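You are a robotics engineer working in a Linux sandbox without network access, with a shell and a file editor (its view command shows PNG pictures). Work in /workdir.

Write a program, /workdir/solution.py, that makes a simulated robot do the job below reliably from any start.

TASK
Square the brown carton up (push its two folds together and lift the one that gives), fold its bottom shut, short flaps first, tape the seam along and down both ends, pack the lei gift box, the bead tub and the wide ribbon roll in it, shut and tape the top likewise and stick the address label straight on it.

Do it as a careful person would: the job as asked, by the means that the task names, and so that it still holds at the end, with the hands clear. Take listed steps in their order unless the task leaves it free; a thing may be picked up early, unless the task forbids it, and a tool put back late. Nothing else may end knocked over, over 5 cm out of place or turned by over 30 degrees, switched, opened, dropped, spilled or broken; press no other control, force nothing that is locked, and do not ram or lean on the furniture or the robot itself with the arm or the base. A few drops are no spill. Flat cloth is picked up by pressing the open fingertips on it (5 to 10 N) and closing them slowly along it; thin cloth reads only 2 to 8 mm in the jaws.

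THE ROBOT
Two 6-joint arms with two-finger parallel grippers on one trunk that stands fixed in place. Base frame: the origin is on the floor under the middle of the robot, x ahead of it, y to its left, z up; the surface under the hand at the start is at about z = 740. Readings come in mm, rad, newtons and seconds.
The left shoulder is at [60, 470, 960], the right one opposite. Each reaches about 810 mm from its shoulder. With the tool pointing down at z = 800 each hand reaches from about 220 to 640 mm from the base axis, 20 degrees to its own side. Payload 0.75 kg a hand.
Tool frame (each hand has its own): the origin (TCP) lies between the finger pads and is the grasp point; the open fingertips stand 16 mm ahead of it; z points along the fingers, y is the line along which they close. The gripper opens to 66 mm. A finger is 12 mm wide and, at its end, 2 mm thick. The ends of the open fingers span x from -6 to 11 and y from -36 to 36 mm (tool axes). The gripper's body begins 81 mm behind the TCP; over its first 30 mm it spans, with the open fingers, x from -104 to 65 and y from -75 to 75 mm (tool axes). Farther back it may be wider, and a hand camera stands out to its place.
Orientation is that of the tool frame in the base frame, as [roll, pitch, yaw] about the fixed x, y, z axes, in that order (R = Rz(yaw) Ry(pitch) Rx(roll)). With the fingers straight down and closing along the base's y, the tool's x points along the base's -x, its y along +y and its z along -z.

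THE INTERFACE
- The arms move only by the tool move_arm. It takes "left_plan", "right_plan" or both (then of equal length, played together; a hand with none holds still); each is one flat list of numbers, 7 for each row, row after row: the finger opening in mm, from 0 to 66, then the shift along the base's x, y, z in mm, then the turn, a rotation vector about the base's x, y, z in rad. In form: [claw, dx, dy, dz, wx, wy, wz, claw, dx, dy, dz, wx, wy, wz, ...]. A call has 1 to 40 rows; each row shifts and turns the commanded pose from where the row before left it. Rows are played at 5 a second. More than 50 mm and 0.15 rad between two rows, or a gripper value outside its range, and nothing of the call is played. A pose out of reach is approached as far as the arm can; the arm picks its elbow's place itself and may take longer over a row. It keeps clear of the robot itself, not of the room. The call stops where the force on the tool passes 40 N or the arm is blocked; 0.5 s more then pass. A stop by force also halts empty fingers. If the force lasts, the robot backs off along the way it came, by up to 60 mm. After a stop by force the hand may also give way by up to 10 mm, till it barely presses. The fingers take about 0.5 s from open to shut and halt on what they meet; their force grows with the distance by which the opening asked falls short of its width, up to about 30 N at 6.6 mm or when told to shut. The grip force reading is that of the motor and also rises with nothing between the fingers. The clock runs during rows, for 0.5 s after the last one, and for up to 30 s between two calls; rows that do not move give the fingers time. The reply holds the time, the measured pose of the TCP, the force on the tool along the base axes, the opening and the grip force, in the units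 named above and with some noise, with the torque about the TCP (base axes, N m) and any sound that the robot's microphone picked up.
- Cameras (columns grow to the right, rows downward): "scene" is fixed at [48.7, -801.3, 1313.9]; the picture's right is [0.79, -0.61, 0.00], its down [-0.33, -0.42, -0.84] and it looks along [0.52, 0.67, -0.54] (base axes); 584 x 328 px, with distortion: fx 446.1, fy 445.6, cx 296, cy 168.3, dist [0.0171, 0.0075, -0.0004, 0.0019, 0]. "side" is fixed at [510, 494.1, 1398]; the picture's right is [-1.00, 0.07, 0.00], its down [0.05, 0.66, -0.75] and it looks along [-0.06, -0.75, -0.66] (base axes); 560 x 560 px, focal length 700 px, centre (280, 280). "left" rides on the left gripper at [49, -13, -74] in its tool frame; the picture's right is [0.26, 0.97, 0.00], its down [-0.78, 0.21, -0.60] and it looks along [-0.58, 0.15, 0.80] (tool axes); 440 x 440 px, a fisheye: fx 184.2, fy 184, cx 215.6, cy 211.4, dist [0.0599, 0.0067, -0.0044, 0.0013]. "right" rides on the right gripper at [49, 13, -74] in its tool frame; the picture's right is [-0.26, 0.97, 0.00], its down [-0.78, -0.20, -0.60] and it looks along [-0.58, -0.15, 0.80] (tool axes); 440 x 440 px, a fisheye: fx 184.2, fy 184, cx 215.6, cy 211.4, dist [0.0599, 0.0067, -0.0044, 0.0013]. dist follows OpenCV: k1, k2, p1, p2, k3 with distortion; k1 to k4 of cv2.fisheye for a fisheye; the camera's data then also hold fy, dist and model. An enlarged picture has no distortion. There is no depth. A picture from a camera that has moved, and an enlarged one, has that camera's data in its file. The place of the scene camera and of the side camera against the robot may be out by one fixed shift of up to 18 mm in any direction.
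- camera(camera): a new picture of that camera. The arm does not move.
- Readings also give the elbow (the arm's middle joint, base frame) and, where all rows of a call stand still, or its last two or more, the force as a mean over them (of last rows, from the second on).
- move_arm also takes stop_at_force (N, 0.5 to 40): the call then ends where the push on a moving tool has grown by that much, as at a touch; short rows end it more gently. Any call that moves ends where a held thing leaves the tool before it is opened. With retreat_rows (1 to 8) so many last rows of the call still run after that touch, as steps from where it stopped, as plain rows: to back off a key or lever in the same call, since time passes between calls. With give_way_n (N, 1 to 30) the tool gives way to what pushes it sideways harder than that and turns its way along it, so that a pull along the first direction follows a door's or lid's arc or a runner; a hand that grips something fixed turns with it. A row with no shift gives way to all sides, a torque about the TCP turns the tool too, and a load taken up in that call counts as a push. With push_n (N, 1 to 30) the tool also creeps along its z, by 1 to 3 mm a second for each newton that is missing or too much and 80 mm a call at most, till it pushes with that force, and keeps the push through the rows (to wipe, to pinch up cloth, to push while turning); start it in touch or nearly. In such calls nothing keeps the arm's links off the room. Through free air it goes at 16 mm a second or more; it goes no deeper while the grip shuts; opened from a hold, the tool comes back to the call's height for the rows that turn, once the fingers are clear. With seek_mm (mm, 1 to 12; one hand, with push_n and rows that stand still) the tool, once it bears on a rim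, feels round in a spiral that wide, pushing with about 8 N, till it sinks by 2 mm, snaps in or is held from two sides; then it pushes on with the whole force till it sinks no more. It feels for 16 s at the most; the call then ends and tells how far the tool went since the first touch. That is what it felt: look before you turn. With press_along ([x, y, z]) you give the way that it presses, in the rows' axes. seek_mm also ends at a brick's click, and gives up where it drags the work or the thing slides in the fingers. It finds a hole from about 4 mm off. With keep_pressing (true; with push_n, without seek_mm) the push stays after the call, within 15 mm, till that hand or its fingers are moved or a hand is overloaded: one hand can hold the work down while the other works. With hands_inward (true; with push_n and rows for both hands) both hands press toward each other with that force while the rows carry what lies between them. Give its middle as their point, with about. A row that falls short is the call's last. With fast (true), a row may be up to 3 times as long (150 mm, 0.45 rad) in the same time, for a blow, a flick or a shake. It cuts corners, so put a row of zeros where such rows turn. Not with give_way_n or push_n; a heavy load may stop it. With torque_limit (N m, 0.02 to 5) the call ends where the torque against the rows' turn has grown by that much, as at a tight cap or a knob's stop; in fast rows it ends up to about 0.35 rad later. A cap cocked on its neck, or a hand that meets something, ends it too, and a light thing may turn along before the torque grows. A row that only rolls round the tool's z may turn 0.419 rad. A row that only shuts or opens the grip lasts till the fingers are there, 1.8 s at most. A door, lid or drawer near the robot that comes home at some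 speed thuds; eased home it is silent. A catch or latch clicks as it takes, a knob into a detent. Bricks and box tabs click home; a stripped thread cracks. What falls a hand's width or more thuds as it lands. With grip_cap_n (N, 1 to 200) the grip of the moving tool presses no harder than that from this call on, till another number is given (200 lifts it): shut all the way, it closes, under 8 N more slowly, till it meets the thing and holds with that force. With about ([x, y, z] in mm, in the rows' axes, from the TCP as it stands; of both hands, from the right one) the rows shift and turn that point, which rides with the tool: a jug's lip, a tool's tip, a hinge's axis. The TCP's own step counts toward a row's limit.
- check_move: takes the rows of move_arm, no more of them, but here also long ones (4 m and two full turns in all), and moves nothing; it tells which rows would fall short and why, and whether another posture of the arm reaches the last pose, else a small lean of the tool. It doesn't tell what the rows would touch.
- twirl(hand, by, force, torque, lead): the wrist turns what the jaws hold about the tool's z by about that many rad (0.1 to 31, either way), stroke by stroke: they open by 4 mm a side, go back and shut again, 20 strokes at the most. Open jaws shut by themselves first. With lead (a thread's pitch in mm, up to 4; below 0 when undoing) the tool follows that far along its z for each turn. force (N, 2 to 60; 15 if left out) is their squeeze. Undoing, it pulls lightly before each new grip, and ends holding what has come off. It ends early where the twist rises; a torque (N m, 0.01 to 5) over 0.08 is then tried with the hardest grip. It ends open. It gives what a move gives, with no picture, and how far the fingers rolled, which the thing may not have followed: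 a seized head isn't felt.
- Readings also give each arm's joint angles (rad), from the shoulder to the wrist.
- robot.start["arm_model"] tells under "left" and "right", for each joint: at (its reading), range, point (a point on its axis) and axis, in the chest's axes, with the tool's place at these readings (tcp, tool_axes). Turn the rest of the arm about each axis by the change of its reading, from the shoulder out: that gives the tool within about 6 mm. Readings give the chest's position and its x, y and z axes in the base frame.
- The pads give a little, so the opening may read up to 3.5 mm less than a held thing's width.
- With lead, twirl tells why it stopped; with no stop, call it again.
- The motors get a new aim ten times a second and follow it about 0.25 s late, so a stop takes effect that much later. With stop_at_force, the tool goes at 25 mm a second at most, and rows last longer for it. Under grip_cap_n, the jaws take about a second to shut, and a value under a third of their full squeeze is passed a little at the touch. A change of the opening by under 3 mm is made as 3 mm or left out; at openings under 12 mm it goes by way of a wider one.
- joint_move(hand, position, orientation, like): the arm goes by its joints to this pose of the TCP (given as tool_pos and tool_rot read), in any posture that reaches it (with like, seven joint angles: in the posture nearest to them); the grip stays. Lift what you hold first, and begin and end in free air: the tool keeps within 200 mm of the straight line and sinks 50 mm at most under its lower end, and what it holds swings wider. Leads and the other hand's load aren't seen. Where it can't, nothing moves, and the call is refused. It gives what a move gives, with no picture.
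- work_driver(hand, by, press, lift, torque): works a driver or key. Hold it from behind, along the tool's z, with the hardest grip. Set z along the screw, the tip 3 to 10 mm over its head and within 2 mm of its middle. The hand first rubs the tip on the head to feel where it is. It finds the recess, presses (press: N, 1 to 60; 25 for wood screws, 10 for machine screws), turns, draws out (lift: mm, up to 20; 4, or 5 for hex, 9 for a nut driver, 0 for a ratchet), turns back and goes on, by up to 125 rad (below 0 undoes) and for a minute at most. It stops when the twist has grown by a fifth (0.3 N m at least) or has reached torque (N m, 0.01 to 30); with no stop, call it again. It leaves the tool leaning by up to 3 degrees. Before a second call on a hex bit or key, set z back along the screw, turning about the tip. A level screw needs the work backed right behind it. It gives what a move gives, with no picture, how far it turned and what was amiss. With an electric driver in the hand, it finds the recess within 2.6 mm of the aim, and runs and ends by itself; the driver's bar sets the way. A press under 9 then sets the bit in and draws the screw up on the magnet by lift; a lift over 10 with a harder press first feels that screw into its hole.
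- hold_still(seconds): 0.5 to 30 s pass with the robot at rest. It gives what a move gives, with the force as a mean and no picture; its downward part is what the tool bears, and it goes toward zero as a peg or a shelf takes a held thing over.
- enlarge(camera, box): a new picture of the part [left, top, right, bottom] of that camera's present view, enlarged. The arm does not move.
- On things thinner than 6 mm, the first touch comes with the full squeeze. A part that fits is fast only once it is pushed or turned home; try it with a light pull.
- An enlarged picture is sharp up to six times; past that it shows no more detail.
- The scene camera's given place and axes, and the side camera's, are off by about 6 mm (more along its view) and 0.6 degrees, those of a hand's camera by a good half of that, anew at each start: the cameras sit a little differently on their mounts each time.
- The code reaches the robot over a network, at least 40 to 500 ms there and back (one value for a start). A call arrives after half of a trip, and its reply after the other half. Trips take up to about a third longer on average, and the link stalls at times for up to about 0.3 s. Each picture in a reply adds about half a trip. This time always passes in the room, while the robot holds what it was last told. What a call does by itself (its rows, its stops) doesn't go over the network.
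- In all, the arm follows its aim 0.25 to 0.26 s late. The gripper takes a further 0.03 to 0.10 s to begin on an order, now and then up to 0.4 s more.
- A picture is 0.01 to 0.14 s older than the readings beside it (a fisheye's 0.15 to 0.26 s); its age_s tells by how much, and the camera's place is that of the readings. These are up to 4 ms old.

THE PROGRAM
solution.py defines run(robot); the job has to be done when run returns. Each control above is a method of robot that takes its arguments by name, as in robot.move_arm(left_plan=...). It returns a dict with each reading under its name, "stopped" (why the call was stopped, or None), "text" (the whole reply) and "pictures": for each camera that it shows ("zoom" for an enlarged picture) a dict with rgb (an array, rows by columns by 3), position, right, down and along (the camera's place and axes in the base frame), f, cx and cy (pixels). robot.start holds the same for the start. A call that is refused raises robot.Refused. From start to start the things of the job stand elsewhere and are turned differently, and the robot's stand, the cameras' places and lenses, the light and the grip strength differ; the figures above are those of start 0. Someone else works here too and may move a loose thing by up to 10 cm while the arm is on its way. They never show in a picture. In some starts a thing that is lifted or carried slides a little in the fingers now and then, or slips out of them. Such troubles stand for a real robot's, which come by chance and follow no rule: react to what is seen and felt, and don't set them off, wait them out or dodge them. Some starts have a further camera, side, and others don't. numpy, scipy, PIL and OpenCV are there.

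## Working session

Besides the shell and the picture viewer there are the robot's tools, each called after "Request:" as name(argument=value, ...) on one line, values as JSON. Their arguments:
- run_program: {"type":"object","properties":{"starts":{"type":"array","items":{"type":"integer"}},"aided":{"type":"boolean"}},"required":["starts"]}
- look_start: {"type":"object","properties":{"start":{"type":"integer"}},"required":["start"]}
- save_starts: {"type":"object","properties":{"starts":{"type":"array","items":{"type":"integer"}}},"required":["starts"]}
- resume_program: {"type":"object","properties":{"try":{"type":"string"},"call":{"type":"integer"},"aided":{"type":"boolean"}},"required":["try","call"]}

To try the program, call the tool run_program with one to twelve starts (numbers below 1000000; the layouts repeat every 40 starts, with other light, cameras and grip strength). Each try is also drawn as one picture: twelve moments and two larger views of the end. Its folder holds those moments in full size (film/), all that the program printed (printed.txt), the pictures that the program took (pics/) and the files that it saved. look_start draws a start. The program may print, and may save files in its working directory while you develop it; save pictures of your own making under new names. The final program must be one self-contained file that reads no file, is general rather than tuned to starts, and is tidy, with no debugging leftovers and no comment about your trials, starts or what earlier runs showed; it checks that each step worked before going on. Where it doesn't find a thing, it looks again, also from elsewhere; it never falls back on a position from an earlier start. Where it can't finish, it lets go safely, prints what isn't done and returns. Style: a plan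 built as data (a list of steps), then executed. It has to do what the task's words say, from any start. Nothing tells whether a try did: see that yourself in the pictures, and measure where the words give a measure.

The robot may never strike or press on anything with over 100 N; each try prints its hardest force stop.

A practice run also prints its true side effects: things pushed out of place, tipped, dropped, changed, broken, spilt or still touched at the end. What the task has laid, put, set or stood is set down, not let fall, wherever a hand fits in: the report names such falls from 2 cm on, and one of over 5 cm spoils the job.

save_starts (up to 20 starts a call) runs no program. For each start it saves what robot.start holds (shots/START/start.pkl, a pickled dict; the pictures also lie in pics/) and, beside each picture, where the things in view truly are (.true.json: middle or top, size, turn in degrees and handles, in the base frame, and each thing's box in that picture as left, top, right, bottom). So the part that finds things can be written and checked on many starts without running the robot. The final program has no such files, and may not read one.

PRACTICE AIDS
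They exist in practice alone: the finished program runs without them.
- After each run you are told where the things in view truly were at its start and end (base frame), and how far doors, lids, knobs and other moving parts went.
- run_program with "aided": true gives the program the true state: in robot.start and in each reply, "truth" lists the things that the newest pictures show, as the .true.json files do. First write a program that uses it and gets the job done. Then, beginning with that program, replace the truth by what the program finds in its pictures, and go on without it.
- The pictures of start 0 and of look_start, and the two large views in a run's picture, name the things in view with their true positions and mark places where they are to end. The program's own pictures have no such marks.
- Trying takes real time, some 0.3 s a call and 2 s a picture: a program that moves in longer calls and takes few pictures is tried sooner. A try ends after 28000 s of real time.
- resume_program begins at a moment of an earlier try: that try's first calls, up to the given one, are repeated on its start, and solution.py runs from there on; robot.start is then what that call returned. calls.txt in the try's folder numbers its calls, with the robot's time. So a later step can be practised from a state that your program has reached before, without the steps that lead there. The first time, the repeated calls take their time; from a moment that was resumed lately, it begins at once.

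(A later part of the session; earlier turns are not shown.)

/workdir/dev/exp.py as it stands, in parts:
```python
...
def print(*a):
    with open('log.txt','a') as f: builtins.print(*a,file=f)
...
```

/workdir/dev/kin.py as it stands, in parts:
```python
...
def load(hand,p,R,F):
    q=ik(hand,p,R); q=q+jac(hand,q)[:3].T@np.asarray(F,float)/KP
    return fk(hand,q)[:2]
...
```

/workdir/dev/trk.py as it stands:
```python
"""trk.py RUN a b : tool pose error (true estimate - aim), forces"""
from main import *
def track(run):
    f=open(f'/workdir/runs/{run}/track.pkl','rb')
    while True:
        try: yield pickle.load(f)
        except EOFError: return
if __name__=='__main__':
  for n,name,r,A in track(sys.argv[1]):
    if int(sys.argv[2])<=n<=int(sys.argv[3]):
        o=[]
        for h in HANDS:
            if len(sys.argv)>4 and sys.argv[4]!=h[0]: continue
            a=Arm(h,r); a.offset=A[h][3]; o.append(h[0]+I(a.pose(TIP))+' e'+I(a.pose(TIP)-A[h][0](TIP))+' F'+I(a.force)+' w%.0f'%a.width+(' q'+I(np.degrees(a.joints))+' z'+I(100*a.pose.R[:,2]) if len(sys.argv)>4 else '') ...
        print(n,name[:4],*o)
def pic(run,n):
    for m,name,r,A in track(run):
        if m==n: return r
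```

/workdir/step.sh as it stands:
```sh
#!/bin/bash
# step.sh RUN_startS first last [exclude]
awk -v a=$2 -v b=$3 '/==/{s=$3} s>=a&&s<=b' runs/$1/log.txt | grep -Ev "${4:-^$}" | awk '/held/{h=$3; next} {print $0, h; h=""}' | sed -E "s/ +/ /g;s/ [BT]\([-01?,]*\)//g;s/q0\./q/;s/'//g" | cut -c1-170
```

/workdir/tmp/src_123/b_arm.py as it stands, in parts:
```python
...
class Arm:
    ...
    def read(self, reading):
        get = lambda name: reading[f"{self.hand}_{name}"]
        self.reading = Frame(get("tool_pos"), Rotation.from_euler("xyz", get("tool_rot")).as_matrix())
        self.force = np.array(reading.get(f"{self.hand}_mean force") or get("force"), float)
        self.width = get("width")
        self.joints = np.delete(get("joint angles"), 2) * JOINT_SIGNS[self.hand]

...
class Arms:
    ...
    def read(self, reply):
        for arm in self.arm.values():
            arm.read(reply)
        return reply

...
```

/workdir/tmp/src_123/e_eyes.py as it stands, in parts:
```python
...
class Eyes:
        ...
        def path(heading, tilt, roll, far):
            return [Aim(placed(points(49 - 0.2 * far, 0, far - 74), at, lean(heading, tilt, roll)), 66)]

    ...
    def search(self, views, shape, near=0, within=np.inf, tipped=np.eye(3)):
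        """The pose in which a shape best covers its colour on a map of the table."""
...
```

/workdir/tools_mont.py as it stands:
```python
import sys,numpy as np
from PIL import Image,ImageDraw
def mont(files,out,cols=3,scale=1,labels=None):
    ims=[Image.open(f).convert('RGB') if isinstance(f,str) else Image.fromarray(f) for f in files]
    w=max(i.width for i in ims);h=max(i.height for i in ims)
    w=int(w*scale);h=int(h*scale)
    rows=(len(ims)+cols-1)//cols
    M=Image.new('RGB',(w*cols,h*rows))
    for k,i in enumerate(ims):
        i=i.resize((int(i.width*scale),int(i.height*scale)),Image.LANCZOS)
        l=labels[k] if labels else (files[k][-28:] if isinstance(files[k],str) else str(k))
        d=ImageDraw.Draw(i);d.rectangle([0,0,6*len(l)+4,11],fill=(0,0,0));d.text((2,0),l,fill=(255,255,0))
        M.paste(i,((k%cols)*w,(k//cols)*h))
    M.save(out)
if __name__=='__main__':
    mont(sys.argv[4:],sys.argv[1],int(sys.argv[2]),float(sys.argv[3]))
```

```bash
cd /workdir && cat dev/main.py; cat tmp/full.py; cat build.py
```

```text
"""runs the real plan with logging and checkpoints"""
import os
os.environ.setdefault('OPENBLAS_NUM_THREADS','1')
import sys,pickle,builtins,warnings,time,copy,traceback; sys.path.insert(0,'/workdir/src'); warnings.simplefilter('ignore')
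from g_plan import *
import g_plan,b_arm
from PIL import Image
np.set_printoptions(precision=1,suppress=True,linewidth=200); cv2.setNumThreads(1)
G=type('G',(),dict(see=False,echo=False,job=None))
def I(v): return '('+','.join('%.0f'%(round(x)+0.) for x in np.ravel(v))+')'
def log(*a):
    with open('log.txt','a') as f: print(G.rb.n,*a,file=f)
    if G.echo: print(*a)
class Spy:
    def __init__(s,robot,n=0): s.rb=robot; s.start=robot.start; s.n=n; s.Refused=robot.Refused; s.T={}; s.r=robot.start; s.fresh=True
    def __getattr__(s,name):
        if name.startswith('__'): raise AttributeError(name)
        def f(**k):
            s.n+=1; r=getattr(s.rb,name)(**k)
            if 'truth' in r and r.get('pictures'):
                if s.fresh: s.T={}
                s.T.update({t['name']:t for t in r['truth']}); s.fresh=False
            if 'left_tool_pos' in r and not r.get('pictures'):
                s.r=r; s.fresh=True
                with open('track.pkl','ab') as fh: pickle.dump((s.n,name,{k:v for k,v in r.items() if k not in('truth','text')},{h:(a.aim.pose,a.aim.push,a.aim.grip,a.offset,a.command,a.contact) for h,a in G.job.arms.arm.items()}),fh)
            if re.search('thud|crack',str(r.get('heard'))): log('SOUND',r['heard'])
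            if r.get('stopped'): log('STOP',r['stopped'][:110])
            return r
        return f
NAMES={'gift box':'lei gift box','bead tub':'bead tub','ribbon roll':'wide ribbon roll','label':'address label','gun':'red tape gun'}
def flaps(T): return ' '.join(e[0].upper()+I([T.get(f'brown carton {w} {e} flap',{}).get('now',999) for w in ws]).replace('999','?') for e,ws in(('bottom',('front','right','back','left')),('top',('back','right','front','left'))))
def cerr(c,T):
    f=T.get('brown carton'); w=[T.get(f'brown carton {n} wall') for n in('left','right')]
    return ('err'+I([*min((c.wall(i).p-f['centre'] for i in(0,2)),key=length),wrap(c.pose.yaw-f['yaw'],180)]) if f else '')+' a'+I([x['now'] for x in w if x][:1])+' '+flaps(T)
def proj(c,P):
    Q=np.asarray(P,float)-c['position']; return vec(c['cx'],c['cy'])+c['f']*vec(Q@c['right'],Q@c['down'])/(Q@c['along'])
def zoom(cam,P,half):
    c=G.cams[cam]; u,v=proj(c,P); h=c['f']*half/length(P-c['position']); W,H={'scene':(584,328),'side':(560,560)}[cam]; w=h*W/H; u=np.clip(u,w,W-w); v=np.clip(v,h,H-h)
    r=G.rb.enlarge(camera=cam,box=[max(0,int(u-w)),max(0,int(v-h)),min(W,int(u+w)),min(H,int(v+h))]); Image.fromarray(r['pictures']['zoom']['rgb']).save(f'p{G.rb.n:04d}.png')
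def hook(kind,*a):
    T=G.rb.T; j=G.job
    if kind=='fit':
        views,model,q=a; out=[]
        for v,m in list(zip(views,silhouettes(views,*model)))[-3:]:
            im=v.rgb.copy(); im[cv2.dilate(m,np.ones((3,3)))>m]=(0,255,0); out.append(im)
        Image.fromarray(np.hstack(out)).save(f'f{G.rb.n:04d}.jpg',quality=88)
        pickle.dump(dict(views=[{k:x for k,x in v.__dict__.items() if k!='rgb'} for v in views],T=T,carton=j.carton,poses=j.eyes.poses),open(f'f{G.rb.n:04d}.pkl','wb'))
    elif kind=='locate':
        t=T.get(NAMES.get(a[0])); (a[1].R[2,2]>.5 or a[2]>.6) and log(' ',a[0],I(a[1].p[:2]),I(a[1].yaw)+I(10*a[1].R[2])*int(a[1].R[2,2]<.5),'q%.2f'%a[2],t and 'err'+I([*(a[1].p-t['centre']),wrap(a[1].yaw-t['yaw'],90)*(len(SHAPES[a[0]].yaws)>1),t['tilt']]))
    elif kind=='carton':
        c,q=a; e=cerr(c,T)
        log(' ',sys._getframe(3).f_code.co_name[:4],I([*c.pose.p[:2],c.pose.yaw]),'a%.0f'%c.angle,I(c.upper),'q%.2f'%q,e)
    elif kind=='gun':
        t=T.get('red tape gun'); P=j.arms['right'].pose@a[0]; log('   held',I(a[0](ROLLER)),'q%.2f'%a[1],t and 'err'+I(P.p-t['centre'])+I(P(-94.5,-17,0)-t['handles'][0]))
    elif kind=='see':
        if G.see:
            zoom('side' if 'side' in G.cams else 'scene',j.carton.pose.p+30*UP,230 if 'side' in G.cams else 190); log('   see',cerr(j.carton,G.rb.T))
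    elif kind=='trouble':
        log('TROUBLE',a[0],[f'{f.name}:{f.lineno}' for f in traceback.extract_tb(a[0].__traceback__)[1:]],getattr(j.room,'margins','') if 'room' in str(a[0]) else ''); G.troubles+=1
        if G.cams and j.carton: zoom('side' if 'side' in G.cams else 'scene',j.carton.pose.p+30*UP,260)
        if G.troubles>G.patience: raise KeyboardInterrupt
    else: log('  ',kind,*[I(x) if isinstance(x,np.ndarray) else round(x,1) if isinstance(x,float) else x for x in a])
b_arm.HOOK[0]=hook; g_plan.print=lambda *a:0
_init=View.__init__
def init(s,*a): _init(s,*a); s.n=G.rb.n if G.job else 0
View.__init__=init
_choose,_spot=Room.choose,Room.best_spot
def choose(s,hand,*a,**k):
    o=_choose(s,hand,*a,**k)
    if not G.spot and s.margins.min()<2: log('   tight',sys._getframe(1).f_code.co_name,hand,I(s.chosen),o[0].flip,I(s.margins))
    return o
def spot(s,plan,*a):
    G.spot=True; t=time.process_time(); why={}
    def p(*x):
        try: plan(*x)
        except Trouble as e:
            f=[f for f in traceback.extract_tb(e.__traceback__) if 'f_job' in f.filename][-1]; why.setdefault(f'{f.name}:{f.lineno}'+(str(e)[4:6]+str(s.margins.argmin()) if 'arm' in str(e) else ''),[]).append((-round(s.strain),I(x))); raise
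    try:
        try: o=_spot(s,p,*a)
        except Trouble: log({k:(len(v),max(v)) for k,v in why.items()}); raise
        s.strain=0; plan(*o); log('   spot',sys._getframe(1).f_code.co_name,I(o),'s%.1f %.0fs'%(s.strain,time.process_time()-t)); return o
    finally: G.spot=False
_way=Room.way
def way(s,hand,aim,others):
    for w,a in(('from',s.arms[hand].aim),('to',aim)):
        b=s.balls(hand,replace(a,grip=aim.grip)); b[:,3]=np.minimum(b[:,3],10); D={n:distances(b,k)+b[:,3] for n,k in dict(s.things,carton=s.carton.blocks() if s.carton else []).items() if k and n not in('table','robot','unseen')}
        D={n:(round(d.min()),int(d.argmin())) for n,d in D.items() if d.min()<17}
        if D: log('   near',w,hand,[f.name for f in traceback.extract_stack() if 'f_job' in f.filename][-2:],D)
    try: return _way(s,hand,aim,others)
    except Trouble:
        for a in(s.arms[hand].aim,aim):
            b=s.balls(hand,replace(a,grip=aim.grip)); D={n:distances(b,k) for n,k in dict(s.things,carton=s.carton.blocks() if s.carton else []).items() if k}; D['arm']=distances(b,PLATFORM[1:],others)
            log('   noway',hand,I(a.pose.p),I(np.degrees(posture(hand,a.pose,a.flip)[0])),{n:(round(d.min()),int(d.argmin())) for n,d in D.items() if d.min()<15})
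        raise
Room.way=way
Room.choose,Room.best_spot,G.spot=choose,spot,False
def save(k):
    j=G.job; rb=j.arms.robot; j.arms.robot=None; pickle.dump((k,j,G.cams),open(f'ck_{rb.n}.pkl','wb')); j.arms.robot=rb
def go(robot,frm=None,until=99,see=False,patience=6,job=None,first=0):
    G.see,G.patience,G.troubles=see,patience,0
    if frm:
        k,job,G.cams=pickle.load(open(f'/workdir/runs/{frm[0]}/ck_{frm[1]}.pkl','rb')); G.rb=job.arms.robot=Spy(robot,frm[1]); job.__dict__.setdefault('gun_place',job.eyes.poses['gun']); first=first or k
    else:
        G.rb=Spy(robot); job=job or Job(G.rb); job.arms.robot=G.rb
        G.cams={c:{k:v for k,v in p.items() if k!='rgb'} for c,p in robot.start.get('pictures',{}).items() if c in('side','scene')}
    G.job=job
    try:
        for k in range(first,min(until,len(PLAN))):
            log('==',k,PLAN[k][0],'t%.0f'%G.rb.r['time'],time.strftime('%H:%M'))
            if not attempt(job,*PLAN[k]): log('GAVE UP'); return
            save(k+1)
        log('END t%.0f'%G.rb.r['time'],time.strftime('%H:%M'))
    except KeyboardInterrupt: log('ABORT')
    except Exception: log('CRASH',[f"{f.name}:{f.lineno}" for f in traceback.extract_tb(sys.exc_info()[2])],repr(sys.exc_info()[1]))
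def ctx(robot,frm):
    G.see,G.patience,G.troubles=True,0,0
    G.k,job,G.cams=pickle.load(open(f'/workdir/runs/{frm[0]}/ck_{frm[1]}.pkl','rb')); G.rb=job.arms.robot=Spy(robot,frm[1]); job.__dict__.setdefault('gun_place',job.eyes.poses['gun']); G.job=job
    return job
def guarded(f):
    def g(robot):
        try: f(robot)
        except BaseException: log('CRASH',[f"{f.name}:{f.lineno}" for f in traceback.extract_tb(sys.exc_info()[2])],repr(sys.exc_info()[1]))
    return g
import sys; sys.path.insert(0,'/workdir/dev')
import main
def run(robot): main.go(robot, see=True, until=99, patience=7)
"""src/*.py -> one file"""
import re,sys,glob
HEAD='''"""Erects, tapes, packs, closes and labels a carton with two arms.

The hand cameras calibrate the arms and find the things. PLAN, at the end, lists the steps;
each of them looks first, checks its result, and is begun anew if it has not worked.
Lengths are in mm, forces in N, and angles in degrees unless they are a joint's.
"""
import re
from contextlib import contextmanager, suppress
from dataclasses import dataclass, field, replace
from functools import cache, partial

import cv2
import numpy as np
from scipy.spatial.distance import cdist
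from scipy.spatial.transform import Rotation
'''
parts=[]
for f in sorted(glob.glob('/workdir/src/?_*.py')):
    L=[l for l in open(f).read().split('\n') if not re.match(r'(from|import) ',l) and 'note(' not in l]
    parts.append('\n'.join(L).strip('\n'))
s=re.sub(r'\n{4,}','\n\n\n',HEAD+'\n'+'\n\n\n'.join(parts)+'\n')
compile(s,'s','exec'); open(sys.argv[1] if len(sys.argv)>1 else '/workdir/solution.py','w').write(s); print(s.count('\n'),'lines')
```

```bash
cd /workdir && ./step.sh 123_start8 10 12 | head -40; ls runs/123_start8/f07*.jpg | head -20; grep "ribbon" runs/123_start8/log.txt | head -5
```

```text
645 == 10 pack the lei gift box t1365 16:00 
645 spot bring (341,-222,-38,0) s1.1 0s 
645 tight transfer_plan right (90,12,20,0) 1 (84,9,18,1) 
649 gift box (326,182) (-94) q84 err(3,0,0,1,0) 
663 see err(9,1,0,1) a(89) B(90,?,90,90) T(-9,0,-50,0) 
664 tight transfer_plan right (90,12,20,0) 1 (84,9,18,1) 
668 gift box (300,2) (-91) q83 err(4,3,0,0,0) 
677 see err(9,1,0,1) a(89) B(90,90,90,90) T(-9,0,-50,?) 
678 == 11 pack the ribbon roll t1432 16:01 
682 plac (341,-222,-38) a90 (-8,4,-47,-1) q93 err(9,1,0,1) a(89) B(90,?,90,90) T(-9,0,-50,0) 
682 <gen (305,-218,-97) a90 (-8,4,-47,-1) q78 err(1,-64,0,-58) a(89) B(90,?,90,90) T(-9,0,-50,0) 
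682 <gen (340,-222,-39) a90 (-8,4,-47,-1) q93 err(8,1,0,0) a(89) B(90,?,90,90) T(-9,0,-50,0) 
682 <gen (348,-217,37) a90 (-8,4,-47,-1) q81 err(-79,7,0,76) a(89) B(90,?,90,90) T(-9,0,-50,0) 
682 plac (340,-222,-39) a90 (-9,3,-47,0) q93 err(8,1,0,0) a(89) B(90,?,90,90) T(-9,0,-50,0) 
682 spot bring (340,-222,-39,0) s1.9 0s 
682 tight transfer_plan left (0,30,0,0) 1 (149,-1,25,7) 
686 ribbon roll (406,214) (0) q82 err(4,2,0,0,0) 
700 see err(8,1,0,0) a(89) B(90,?,90,90) T(-9,0,-50,0) 
705 ribbon roll (364,-16) (-60) q00 err(-49,42,0,0,0) 
715 ribbon roll (346,-203) (0) q23 err(-67,-145,4,0,0) 
718 ribbon roll (354,-187) (0) q06 err(-59,-129,4,0,0) 
721 ribbon roll (484,-162) (0) q00 err(71,-104,4,0,0) 
724 ribbon roll (354,-192) (0) q11 err(-59,-134,4,0,0) 
724 TROUBLE the ribbon roll is not to be seen [pack:722, transfer:669, confirm:308, seek:325] 
734 plac (340,-222,-39) a90 (-9,3,-47,0) q93 err(8,1,0,0) a(89) B(90,?,90,90) T(-9,0,-50,0) 
734 <gen (304,-214,-98) a90 (-9,3,-47,0) q79 err(0,-62,0,-59) a(89) B(90,?,90,90) T(-9,0,-50,0) 
734 <gen (341,-222,-39) a90 (-9,3,-47,0) q93 err(9,1,0,0) a(89) B(90,?,90,90) T(-9,0,-50,0) 
734 <gen (344,-219,33) a90 (-9,3,-47,0) q81 err(-78,9,0,72) a(89) B(90,?,90,90) T(-9,0,-50,0) 
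734 plac (341,-222,-39) a90 (-9,3,-47,0) q93 err(9,1,0,0) a(89) B(90,?,90,90) T(-9,0,-50,0) 
734 spot bring (341,-222,-39,0) s0.3 0s 
738 ribbon roll (356,-16) (-60) q00 err(-57,42,0,0,0) 
748 ribbon roll (347,-201) (0) q27 err(-66,-143,4,0,0) 
751 ribbon roll (368,-98) (0) q05 err(-45,-40,4,0,0) 
754 ribbon roll (371,-96) (0) q01 err(-42,-38,4,0,0) 
757 ribbon roll (440,-152) (0) q38 err(27,-94,4,0,0) 
757 TROUBLE the ribbon roll is not to be seen [pack:722, transfer:669, confirm:308, seek:325] 
767 plac (340,-221,-39) a90 (-8,3,-47,0) q93 err(8,2,0,0) a(89) B(90,?,90,90) T(-9,0,-50,0) 
767 <gen (317,-202,-117) a90 (-9,3,-47,0) q81 err(6,-73,0,-78) a(89) B(90,?,90,90) T(-9,0,-50,0) 
767 <gen (340,-222,-39) a90 (-9,3,-47,0) q93 err(8,1,0,0) a(89) B(90,?,90,90) T(-9,0,-50,0) 
767 <gen (345,-219,33) a90 (-9,3,-47,0) q81 err(-77,8,0,72) a(89) B(90,?,90,90) T(-9,0,-50,0) 
runs/123_start8/f0705.jpg
runs/123_start8/f0715.jpg
runs/123_start8/f0718.jpg
runs/123_start8/f0721.jpg
runs/123_start8/f0724.jpg
runs/123_start8/f0734.jpg
runs/123_start8/f0738.jpg
runs/123_start8/f0748.jpg
runs/123_start8/f0751.jpg
runs/123_start8/f0754.jpg
runs/123_start8/f0757.jpg
runs/123_start8/f0767.jpg
runs/123_start8/f0771.jpg
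runs/123_start8/f0781.jpg
runs/123_start8/f0784.jpg
runs/123_start8/f0787.jpg
runs/123_start8/f0790.jpg
98   ribbon roll (405,213) (0) q0.77 err(3,1,0,0,0)
678 == 11 pack the ribbon roll t1432 16:01
686   ribbon roll (406,214) (0) q0.82 err(4,2,0,0,0)
705   ribbon roll (364,-16) (-60) q0.00 err(-49,42,0,0,0)
715   ribbon roll (346,-203) (0) q0.23 err(-67,-145,4,0,0)
```

```bash
cd /workdir && python3 tools_mont.py tmp/m.png 1 0.9 runs/123_start8/f0705.jpg runs/123_start8/f0715.jpg runs/123_start8/f0724.jpg; python3 tools_mont.py tmp/m2.png 2 1 runs/123_start8/p0700.png runs/123_start8/p0725.png; ls runs/123_start8/p07*; python3 dev/trk.py 123_start8 686 706 l | cut -c1-200
```

```text
runs/123_start8/p0700.png
runs/123_start8/p0725.png
runs/123_start8/p0758.png
runs/123_start8/p0791.png
687 move l(412,211,796) e(1,-3,-1) F(0,0,1) w66 q(-48,22,119,56,28,-89) z(50,0,-87)
688 move l(411,213,794) e(0,-1,-2) F(2,-3,-2) w66 q(-48,22,119,56,27,-89) z(50,0,-87)
689 move l(412,214,797) e(1,1,1) F(2,-2,-2) w66 q(-48,21,120,55,27,-89) z(50,0,-87)
690 move l(412,217,767) e(1,3,1) F(0,0,0) w66 q(-48,26,120,65,25,-100) z(50,1,-86)
691 move l(411,216,766) e(0,2,0) F(0,0,1) w51 q(-48,26,120,65,25,-100) z(50,0,-87)
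692 move l(410,215,824) e(-1,2,-2) F(-1,0,-4) w51 q(-48,17,119,48,31,-81) z(49,0,-87)
693 move l(342,-5,819) e(0,-1,-3) F(-2,4,0) w51 q(-61,31,96,2,24,4) z(25,-43,-87)
694 move l(343,-5,819) e(1,-1,-3) F(1,-2,-2) w51 q(-61,31,96,3,24,3) z(25,-43,-87)
695 move l(343,-6,825) e(0,-2,3) F(2,-4,-4) w51 q(-61,30,96,2,24,4) z(25,-44,-86)
696 move l(342,-5,792) e(0,-1,4) F(-1,0,1) w51 q(-61,34,97,2,19,4) z(25,-44,-86)
697 move l(341,-4,787) e(-1,0,-1) F(-1,2,0) w51 q(-61,35,97,2,19,4) z(25,-43,-87)
698 move l(342,-3,787) e(0,1,-2) F(-2,4,0) w51 q(-61,35,96,2,20,4) z(24,-43,-87)
699 move l(345,-5,765) e(3,-1,2) F(0,0,1) w51 q(-61,38,96,3,16,3) z(26,-43,-86)
701 move l(342,-2,821) e(0,2,-1) F(0,0,-3) w66 q(-61,30,96,2,24,4) z(25,-43,-87)
702 move l(371,330,984) e(3,0,0) F(3,-3,0) w66 q(-26,-2,104,4,78,-3) z(0,0,-100)
703 move l(369,331,984) e(1,0,0) F(2,0,0) w66 q(-26,-2,104,4,79,-3) z(0,0,-100)
704 hold l(369,331,984) e(1,0,0) F(2,-1,0) w66 q(-26,-2,104,4,79,-3) z(0,0,-100)
706 move l(369,331,984) e(1,0,0) F(2,-1,0) w66 q(-26,-2,104,4,79,-3) z(0,0,-100)
```

View /workdir/tmp/m.png

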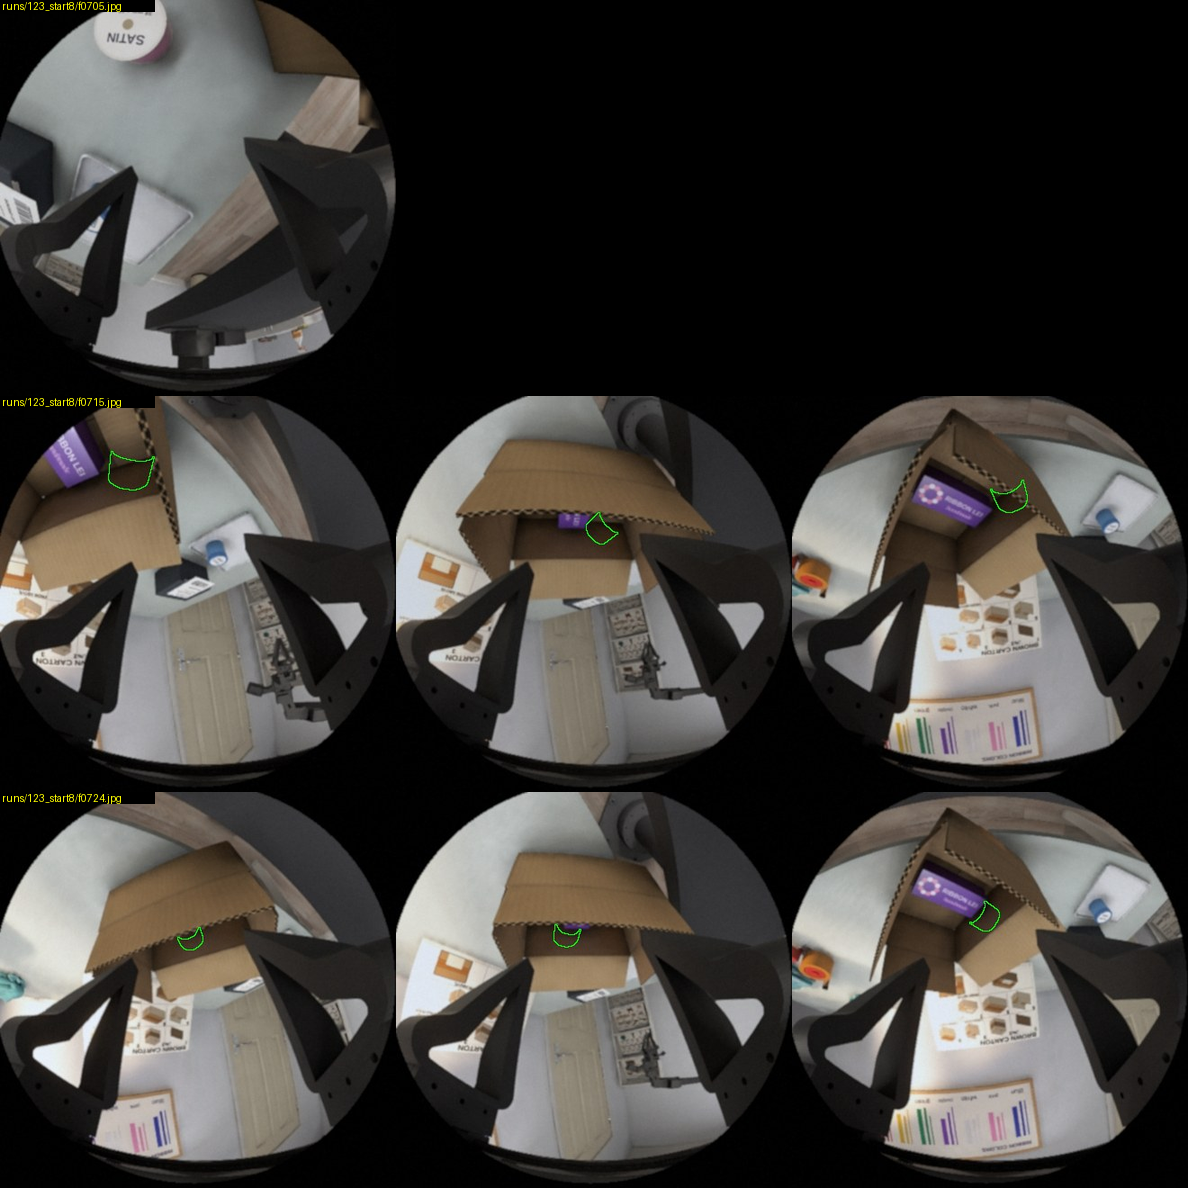

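```bash
cd /workdir && ./step.sh 123_start20 17 21 | head -30; ./step.sh 123_start30 17 21 | head -30; grep -h "light\|  label (.*) [01]\.[0-9]*$" runs/12[0-3]_start*/log.txt | awk '{printf "%s %s %s %s | ", $2,$3,$4,$5} END{print ""}'
```

```text
1432 == 17 take the label off its backing t2769 16:36 
1432 spot bring (373,-144,-43,0) s0.9 1s 
1435 label (499,163) (2) q75 err(-3,0,0,-2,0) 
1448 light 127.5002 105.67737 
1450 TROUBLE the label is still on its backing [take_label:956] 
1451 ABORT 
1043 == 17 take the label off its backing t2360 16:22 
1043 spot bring (381,-160,-47,0) s3.4 0s 
1043 tight label_plan left (43) 1 (22,2,17,17) 
1046 label (623,137) (23) q83 err(12,8,0,0,0) 
1046 tight label_plan left (64) -1 (97,0,20,3) 
1058 light 135.96103 50.32709 
1060 == 18 lay it on the carton t2391 16:22 
1065 refused left 
1073 see a(89) B(90,91,90,91) T(90,95,91,95) 
1077 == 19 press it on t2434 16:24 
1087 label (-5,-7,-11) 0.9 
1087 TROUBLE the label does not lie straight [press_label:992] 
1088 ABORT 
light 130.47473 48.005356  | label (0,-2,0) 0.9  | light 127.202644 72.95474  | label (4,3,-1) 0.8  | light 126.42242 53.5585  | label (-4,2,-1) 0.8  | light 127.24664 47.75281  | label (-5,3,1) 0.8  | light 124.160576 43.18182  | label (1,-2,-1) 0.9  | light 124.591705 93.20619  | label (2,-1,0) 0.8  | light 123.46907 75.973755  | label (-2,4,0) 0.8  | light 127.245605 88.76176  | label (-8,6,-2) 0.8  | light 120.234825 134.32932  | light 126.00055 129.23978  | light 120.79222 81.00329  | label (9,3,-1) 0.8  | light 124.34287 49.46289  | label (-5,-3,0) 0.9  | light 137.54225 49.44033  | label (-3,3,2) 0.8  | light 132.05646 40.219635  | label (3,1,0) 0.9  | light 125.67196 81.05852  | label (1,4,0) 0.8  | light 131.59384 51.5625  | label (1,3,1) 0.8  | light 132.9052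 79.95283  | label (4,1,-3) 0.8  | light 116.65592 81.52787  | label (-8,10,1) 0.8  | light 138.75568 51.493053  | label (-7,6,-1) 0.8  | light 127.5002 105.67737  | light 132.76259 93.938866  | label (0,1,-2) 0.9  | light 115.79552 81.72589  | label (0,7,1) 0.8  | light 135.96103 50.32709  | label (-5,-7,-11) 0.9  | light 119.56541 48.34559  | label (-1,5,0) 0.8  | light 122.01021 76.01186  | label (-11,7,-1) 0.8  | light 127.46973 86.73933  | label (-6,6,-2) 0.8  | light 128.12048 43.945312  | label (-9,7,0) 0.8  | light 116.83521 47.474228  | label (-4,6,1) 0.8  | 
```

```bash
cd /workdir && ls runs/123_start20/pics | tail -8; ls runs/123_start30/pics | tail -8; ls runs/123_start30/*.png runs/123_start30/f10[4-8]*.jpg | tail -8; grep -l "light 120.2348\|light 126.0005" runs/12*/log.txt
```

```text
982_right.json
982_right.png
985_right.json
985_right.png
986_zoom.json
986_zoom.png
997_left.json
997_left.png
989_right.json
989_right.png
992_left.json
992_left.png
993_right.json
993_right.png
997_right.json
997_right.png
runs/123_start30/p0852.png
runs/123_start30/p0874.png
runs/123_start30/p0898.png
runs/123_start30/p0984.png
runs/123_start30/p1008.png
runs/123_start30/p1028.png
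runs/123_start30/p1073.png
runs/123_start30/p1088.png
runs/122_start21/log.txt
```

```bash
cd /workdir && ls runs/123_start20/pics | grep "^14[3-5].*png"; ls runs/123_start30/pics | grep "^10[4-8].*png"; grep -n "light" runs/122_start21/log.txt; python3 tools_mont.py tmp/m.png 3 0.9 $(ls runs/123_start20/pics/14[4-5]*left.png) $(ls runs/123_start30/pics/10[4-5]*left.png) runs/123_start30/p1073.png runs/123_start30/p1088.png runs/123_start30/f1087.jpg
```

```text
1430_right.png
1433_right.png
1436_right.png
1439_right.png
1440_zoom.png
1446_left.png
1450_right.png
1453_right.png
1456_right.png
1459_right.png
145_left.png
1040_right.png
1043_right.png
1046_right.png
1047_zoom.png
1055_left.png
1059_right.png
1062_right.png
1065_right.png
1068_right.png
106_left.png
1071_right.png
1072_zoom.png
1078_left.png
107_right.png
1082_right.png
1085_right.png
1088_right.png
303:789    light 120.234825 134.32932
309:818    light 126.00055 129.23978
314:845    light 120.79222 81.00329
```

View /workdir/tmp/m.png

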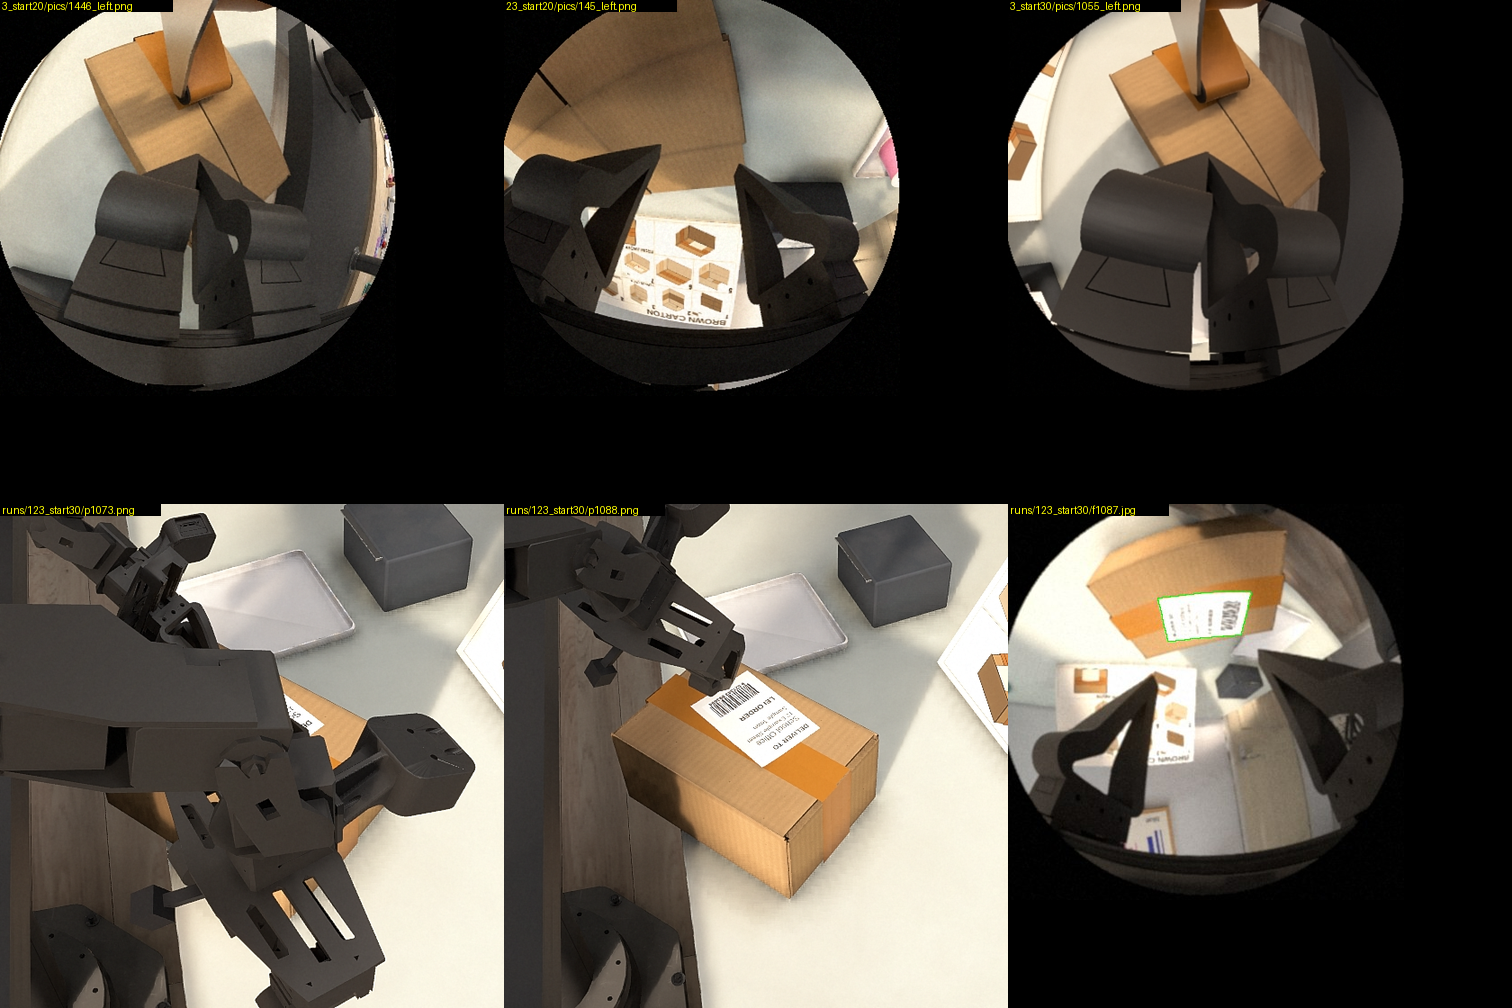

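```bash
cd /workdir && A=$(ls runs/123_start20/pics/*left.png | sort -t/ -k4 -n | tail -4); B=$(ls runs/123_start30/pics/*left.png | sort -t/ -k4 -n | tail -4); echo $A $B; python3 tools_mont.py tmp/m.png 4 0.9 $A $B; python3 dev/trk.py 123_start30 1046 1078 l | cut -c1-150
```

```text
runs/123_start20/pics/1503_left.png runs/123_start20/pics/1512_left.png runs/123_start20/pics/1516_left.png runs/123_start20/pics/1518_left.png runs/123_start30/pics/1111_left.png runs/123_start30/pics/1119_left.png runs/123_start30/pics/1123_left.png runs/123_start30/pics/1125_left.png
1047 move l(541,103,851) e(-1,0,-4) F(3,-4,-3) w66 q(-57,53,67,73,69,160) z(83,35,-43)
1048 move l(545,105,820) e(-2,0,-3) F(-3,4,2) w26 q(-56,57,66,74,67,158) z(83,35,-44)
1049 move l(547,104,823) e(0,-1,0) F(-2,4,0) w26 q(-56,57,66,74,67,158) z(83,35,-44)
1050 move l(588,122,813) e(1,0,-2) F(-3,4,2) w26 q(-51,61,61,76,64,161) z(83,35,-43)
1051 move l(587,121,813) e(1,-1,-2) F(4,-5,-3) w26 q(-52,60,61,76,63,161) z(83,34,-44)
1052 move l(587,122,815) e(0,1,0) F(3,-4,-2) w26 q(-52,60,61,76,64,161) z(83,35,-44)
1053 hold l(587,122,816) e(0,1,1) F(3,-3,-3) w26 q(-52,60,61,76,64,161) z(83,35,-44)
1055 move l(586,122,819) e(-1,0,4) F(2,-2,0) w6 q(-52,59,62,76,64,160) z(83,35,-44)
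1056 move l(477,125,915) e(0,3,0) F(0,-1,-2) w0 q(-61,37,84,72,72,157) z(83,35,-44)
1057 hold l(477,124,916) e(0,3,1) F(1,-1,-3) w0 q(-61,37,84,72,72,157) z(83,35,-44)
1059 hold l(477,124,917) e(0,2,2) F(1,-1,-2) w0 q(-61,37,84,72,72,157) z(83,35,-44)
1061 move l(477,124,918) e(0,2,3) F(1,-1,-2) w0 q(-61,37,84,72,72,157) z(83,35,-44)
1062 move l(369,-87,1073) e(4,5,-4) F(-2,3,1) w0 q(-58,19,84,-42,16,76) z(32,-86,-40)
1063 move l(367,-92,1075) e(2,0,-2) F(-1,1,0) w0 q(-59,19,84,-45,15,73) z(33,-86,-38)
1064 join l(369,-109,1080) e(1,0,-4) F(-2,3,1) w0 q(-61,21,83,-60,6,58) z(39,-87,-30)
1066 move l(384,-110,1047) e(1,1,-2) F(0,3,1) w0 q(-65,25,83,-95,-11,31) z(58,-75,-32)
1067 join l(384,-108,1033) e(1,0,-4) F(-2,4,0) w0 q(-66,26,83,-104,-14,29) z(60,-71,-36)
1068 move l(391,-124,942) e(-2,0,-4) F(-2,3,1) w0 q(-67,37,80,-95,-17,2) z(61,-66,-44)
1069 move l(393,-123,914) e(0,0,-2) F(0,1,1) w0 q(-67,39,81,-81,-17,-12) z(61,-65,-44)
1070 move l(392,-123,912) e(-1,1,-4) F(0,0,0) w0 q(-67,39,81,-83,-17,-11) z(61,-65,-45)
1071 move l(394,-122,914) e(1,1,-2) F(0,2,0) w0 q(-67,39,81,-82,-17,-12) z(62,-65,-44)
1072 move l(380,-109,856) e(2,-1,4) F(1,0,2) w0 q(-68,43,88,-53,-23,-43) z(62,-66,-42)
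1074 move l(380,-109,855) e(2,-1,4) F(1,-1,4) w0 q(-68,43,88,-53,-23,-43) z(63,-66,-42)
1075 move l(380,-109,854) e(2,-1,3) F(2,-3,1) w1 q(-68,43,88,-52,-23,-42) z(63,-66,-42)
1076 move l(331,-58,907) e(1,-1,2) F(1,-4,-2) w11 q(-71,27,105,-55,-26,-43) z(62,-66,-43)
1077 move l(330,-58,907) e(0,-1,2) F(1,-3,-2) w11 q(-71,27,105,-55,-26,-43) z(62,-66,-43)
1078 move l(330,-58,908) e(0,-1,3) F(1,-2,-1) w11 q(-71,27,106,-55,-26,-43) z(62,-66,-43)
```

View /workdir/tmp/m.png

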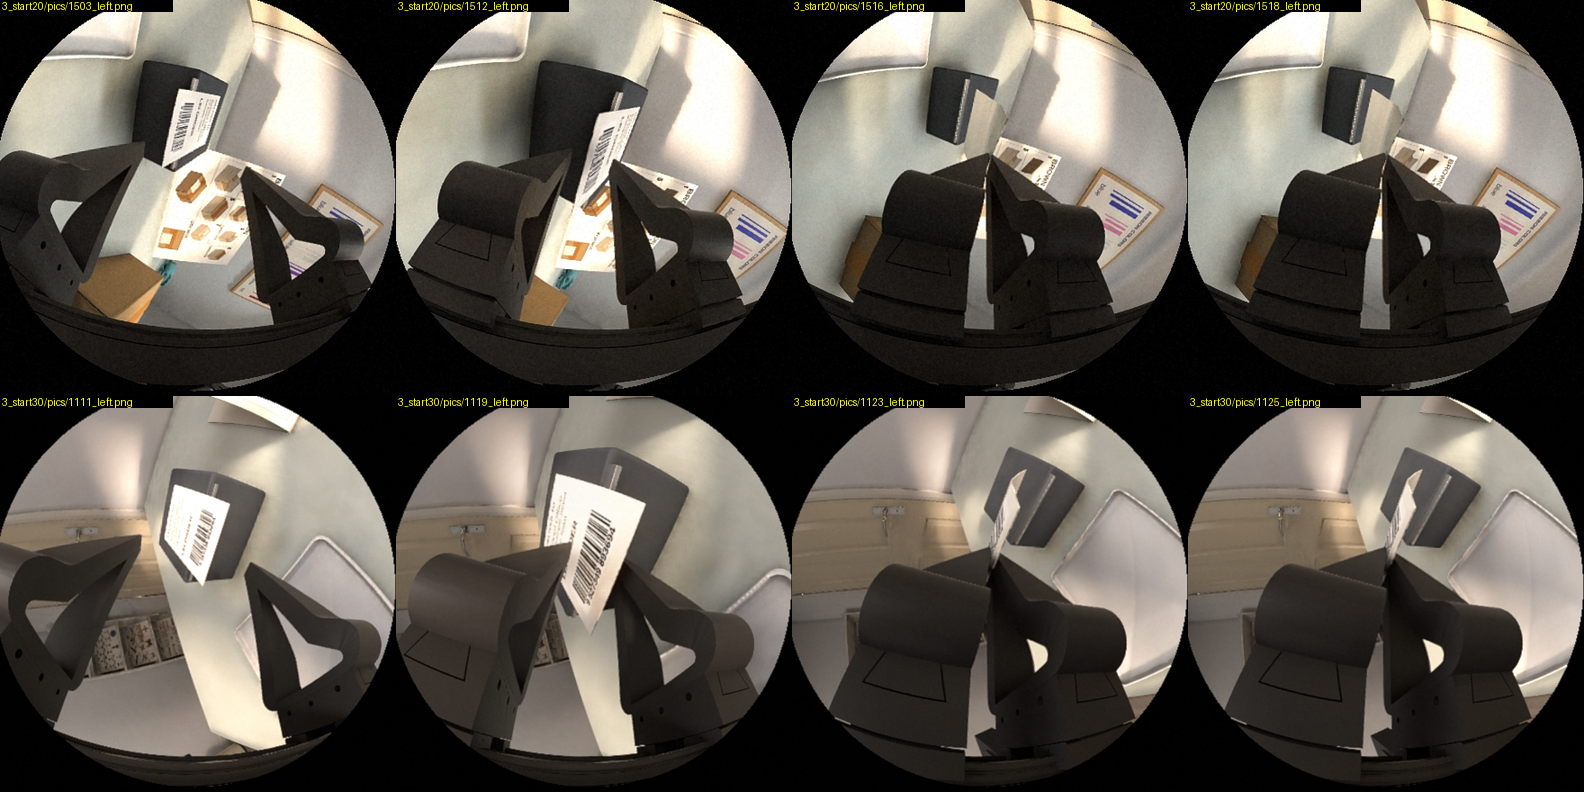

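```bash
cd /workdir; cat > tmp/t30.py <<'E'
import sys,glob,re,pickle
sys.path.insert(0,'src')
from g_plan import *
for d in sorted(glob.glob('runs/1[12]?_start*')):
    try: L=open(d+'/log.txt').read().split('\n')
    except: continue
    li=[i for i,l in enumerate(L) if ' light ' in l]
    sk=[l for l in L if re.search(r'  label \(.*\) [01]\.\d$',l)]
    if not li: continue
    loc=[l for l in L[:li[-1]] if ' label (' in l][-1]
    n=int(L[li[-1]].split()[0]); W=[]
    with open(d+'/track.pkl','rb') as f:
        while True:
            try: e=pickle.load(f)
            except: break
            if n-4<=e[0]<=n-1: W.append(round(e[2]['left_width'],1))
    print(d[5:],' '.join(loc.split()[2:]),W,L[li[-1]].split()[2:],sk[-1].split()[2] if sk else '')
E
python3 tmp/t30.py | cut -c1-150
```

```text
120_start0 (536,23) (0) q0.79 err(-3,3,0,0,0) [0.0, 0.0, 0.0] ['130.47473', '48.005356'] (0,-2,0)
120_start1 (548,120) (6) q0.76 err(-1,-3,0,1,0) [1.1, 0.0, 0.0] ['127.202644', '72.95474'] (4,3,-1)
120_start6 (545,76) (-4) q0.81 err(-4,-2,0,1,0) [1.9, 0.1, 0.1] ['126.42242', '53.5585'] (-4,2,-1)
120_start7 (554,177) (-18) q0.77 err(3,-6,0,-1,0) [0.2, 0.2, 0.2] ['127.24664', '47.75281'] (-5,3,1)
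120_start9 (504,87) (18) q0.77 err(-4,1,0,0,0) [0.1, 0.0, 0.0] ['124.160576', '43.18182'] (1,-2,-1)
122_start14 (587,49) (-10) q0.80 err(3,-2,0,-2,0) [0.0, 0.0, 0.0] ['124.591705', '93.20619'] (2,-1,0)
122_start17 (540,120) (0) q0.78 err(1,0,0,0,0) [0.0, 0.0, 0.0] ['123.46907', '75.973755'] (-2,4,0)
122_start18 (579,157) (20) q0.83 err(7,-1,0,2,0) [0.0, 0.0, 0.0] ['127.245605', '88.76176'] (-8,6,-2)
122_start21 (538,149) (-7) q0.74 err(-15,2,1,-1,0) [0.0, 0.0, 0.0] ['120.79222', '81.00329'] (9,3,-1)
122_start22 (562,61) (18) q0.80 err(2,-1,0,-2,0) [3.2, 0.2, 0.2] ['124.34287', '49.46289'] (-5,-3,0)
122_start23 (517,72) (11) q0.75 err(3,2,0,-2,0) [0.1, 0.0, 0.0] ['137.54225', '49.44033'] (-3,3,2)
122_start24 (569,98) (21) q0.77 err(0,1,0,1,0) [2.4, 0.0, 0.0] ['132.05646', '40.219635'] (3,1,0)
122_start26 (560,184) (-8) q0.78 err(8,-4,0,-1,0) [0.0, 0.0, 0.0] ['125.67196', '81.05852'] (1,4,0)
122_start28 (547,133) (33) q0.76 err(1,4,0,2,0) [0.2, 0.2, 0.2] ['131.59384', '51.5625'] (1,3,1)
122_start29 (514,201) (10) q0.76 err(-6,-3,0,3,0) [1.4, 0.0, 0.0] ['132.9052', '79.95283'] (4,1,-3)
123_start10 (528,58) (-14) q0.79 err(3,-3,0,1,0) [0.0, 0.0, 0.0] ['116.65592', '81.52787'] (-8,10,1)
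123_start15 (590,98) (12) q0.80 err(0,2,0,1,0) [0.0, 0.0, 0.0] ['138.75568', '51.493053'] (-7,6,-1)
123_start20 (499,163) (2) q0.75 err(-3,0,0,-2,0) [2.7, 0.3, 0.3] ['127.5002', '105.67737'] 
123_start25 (544,106) (3) q0.81 err(-2,6,0,1,0) [0.0, 0.0, 0.0] ['132.76259', '93.938866'] (0,1,-2)
123_start27 (534,173) (30) q0.77 err(3,2,0,2,0) [0.0, 0.0, 0.0] ['115.79552', '81.72589'] (0,7,1)
123_start30 (623,137) (23) q0.83 err(12,8,0,0,0) [6.2, 0.1, 0.1] ['135.96103', '50.32709'] (-5,-7,-11)
123_start31 (556,120) (19) q0.81 err(1,-1,0,0,0) [0.0, 0.0, 0.0] ['119.56541', '48.34559'] (-1,5,0)
123_start32 (567,150) (-9) q0.81 err(12,-4,0,1,0) [5.8, 0.0, 0.0] ['122.01021', '76.01186'] (-11,7,-1)
123_start33 (539,123) (4) q0.80 err(2,5,0,3,0) [0.1, 0.0, 0.0] ['127.46973', '86.73933'] (-6,6,-2)
123_start34 (548,132) (-22) q0.79 err(-1,1,0,0,0) [0.0, 0.0, 0.0] ['128.12048', '43.945312'] (-9,7,0)
123_start35 (554,135) (20) q0.81 err(0,6,0,1,0) [0.0, 0.0, 0.0] ['116.83521', '47.474228'] (-4,6,1)
```

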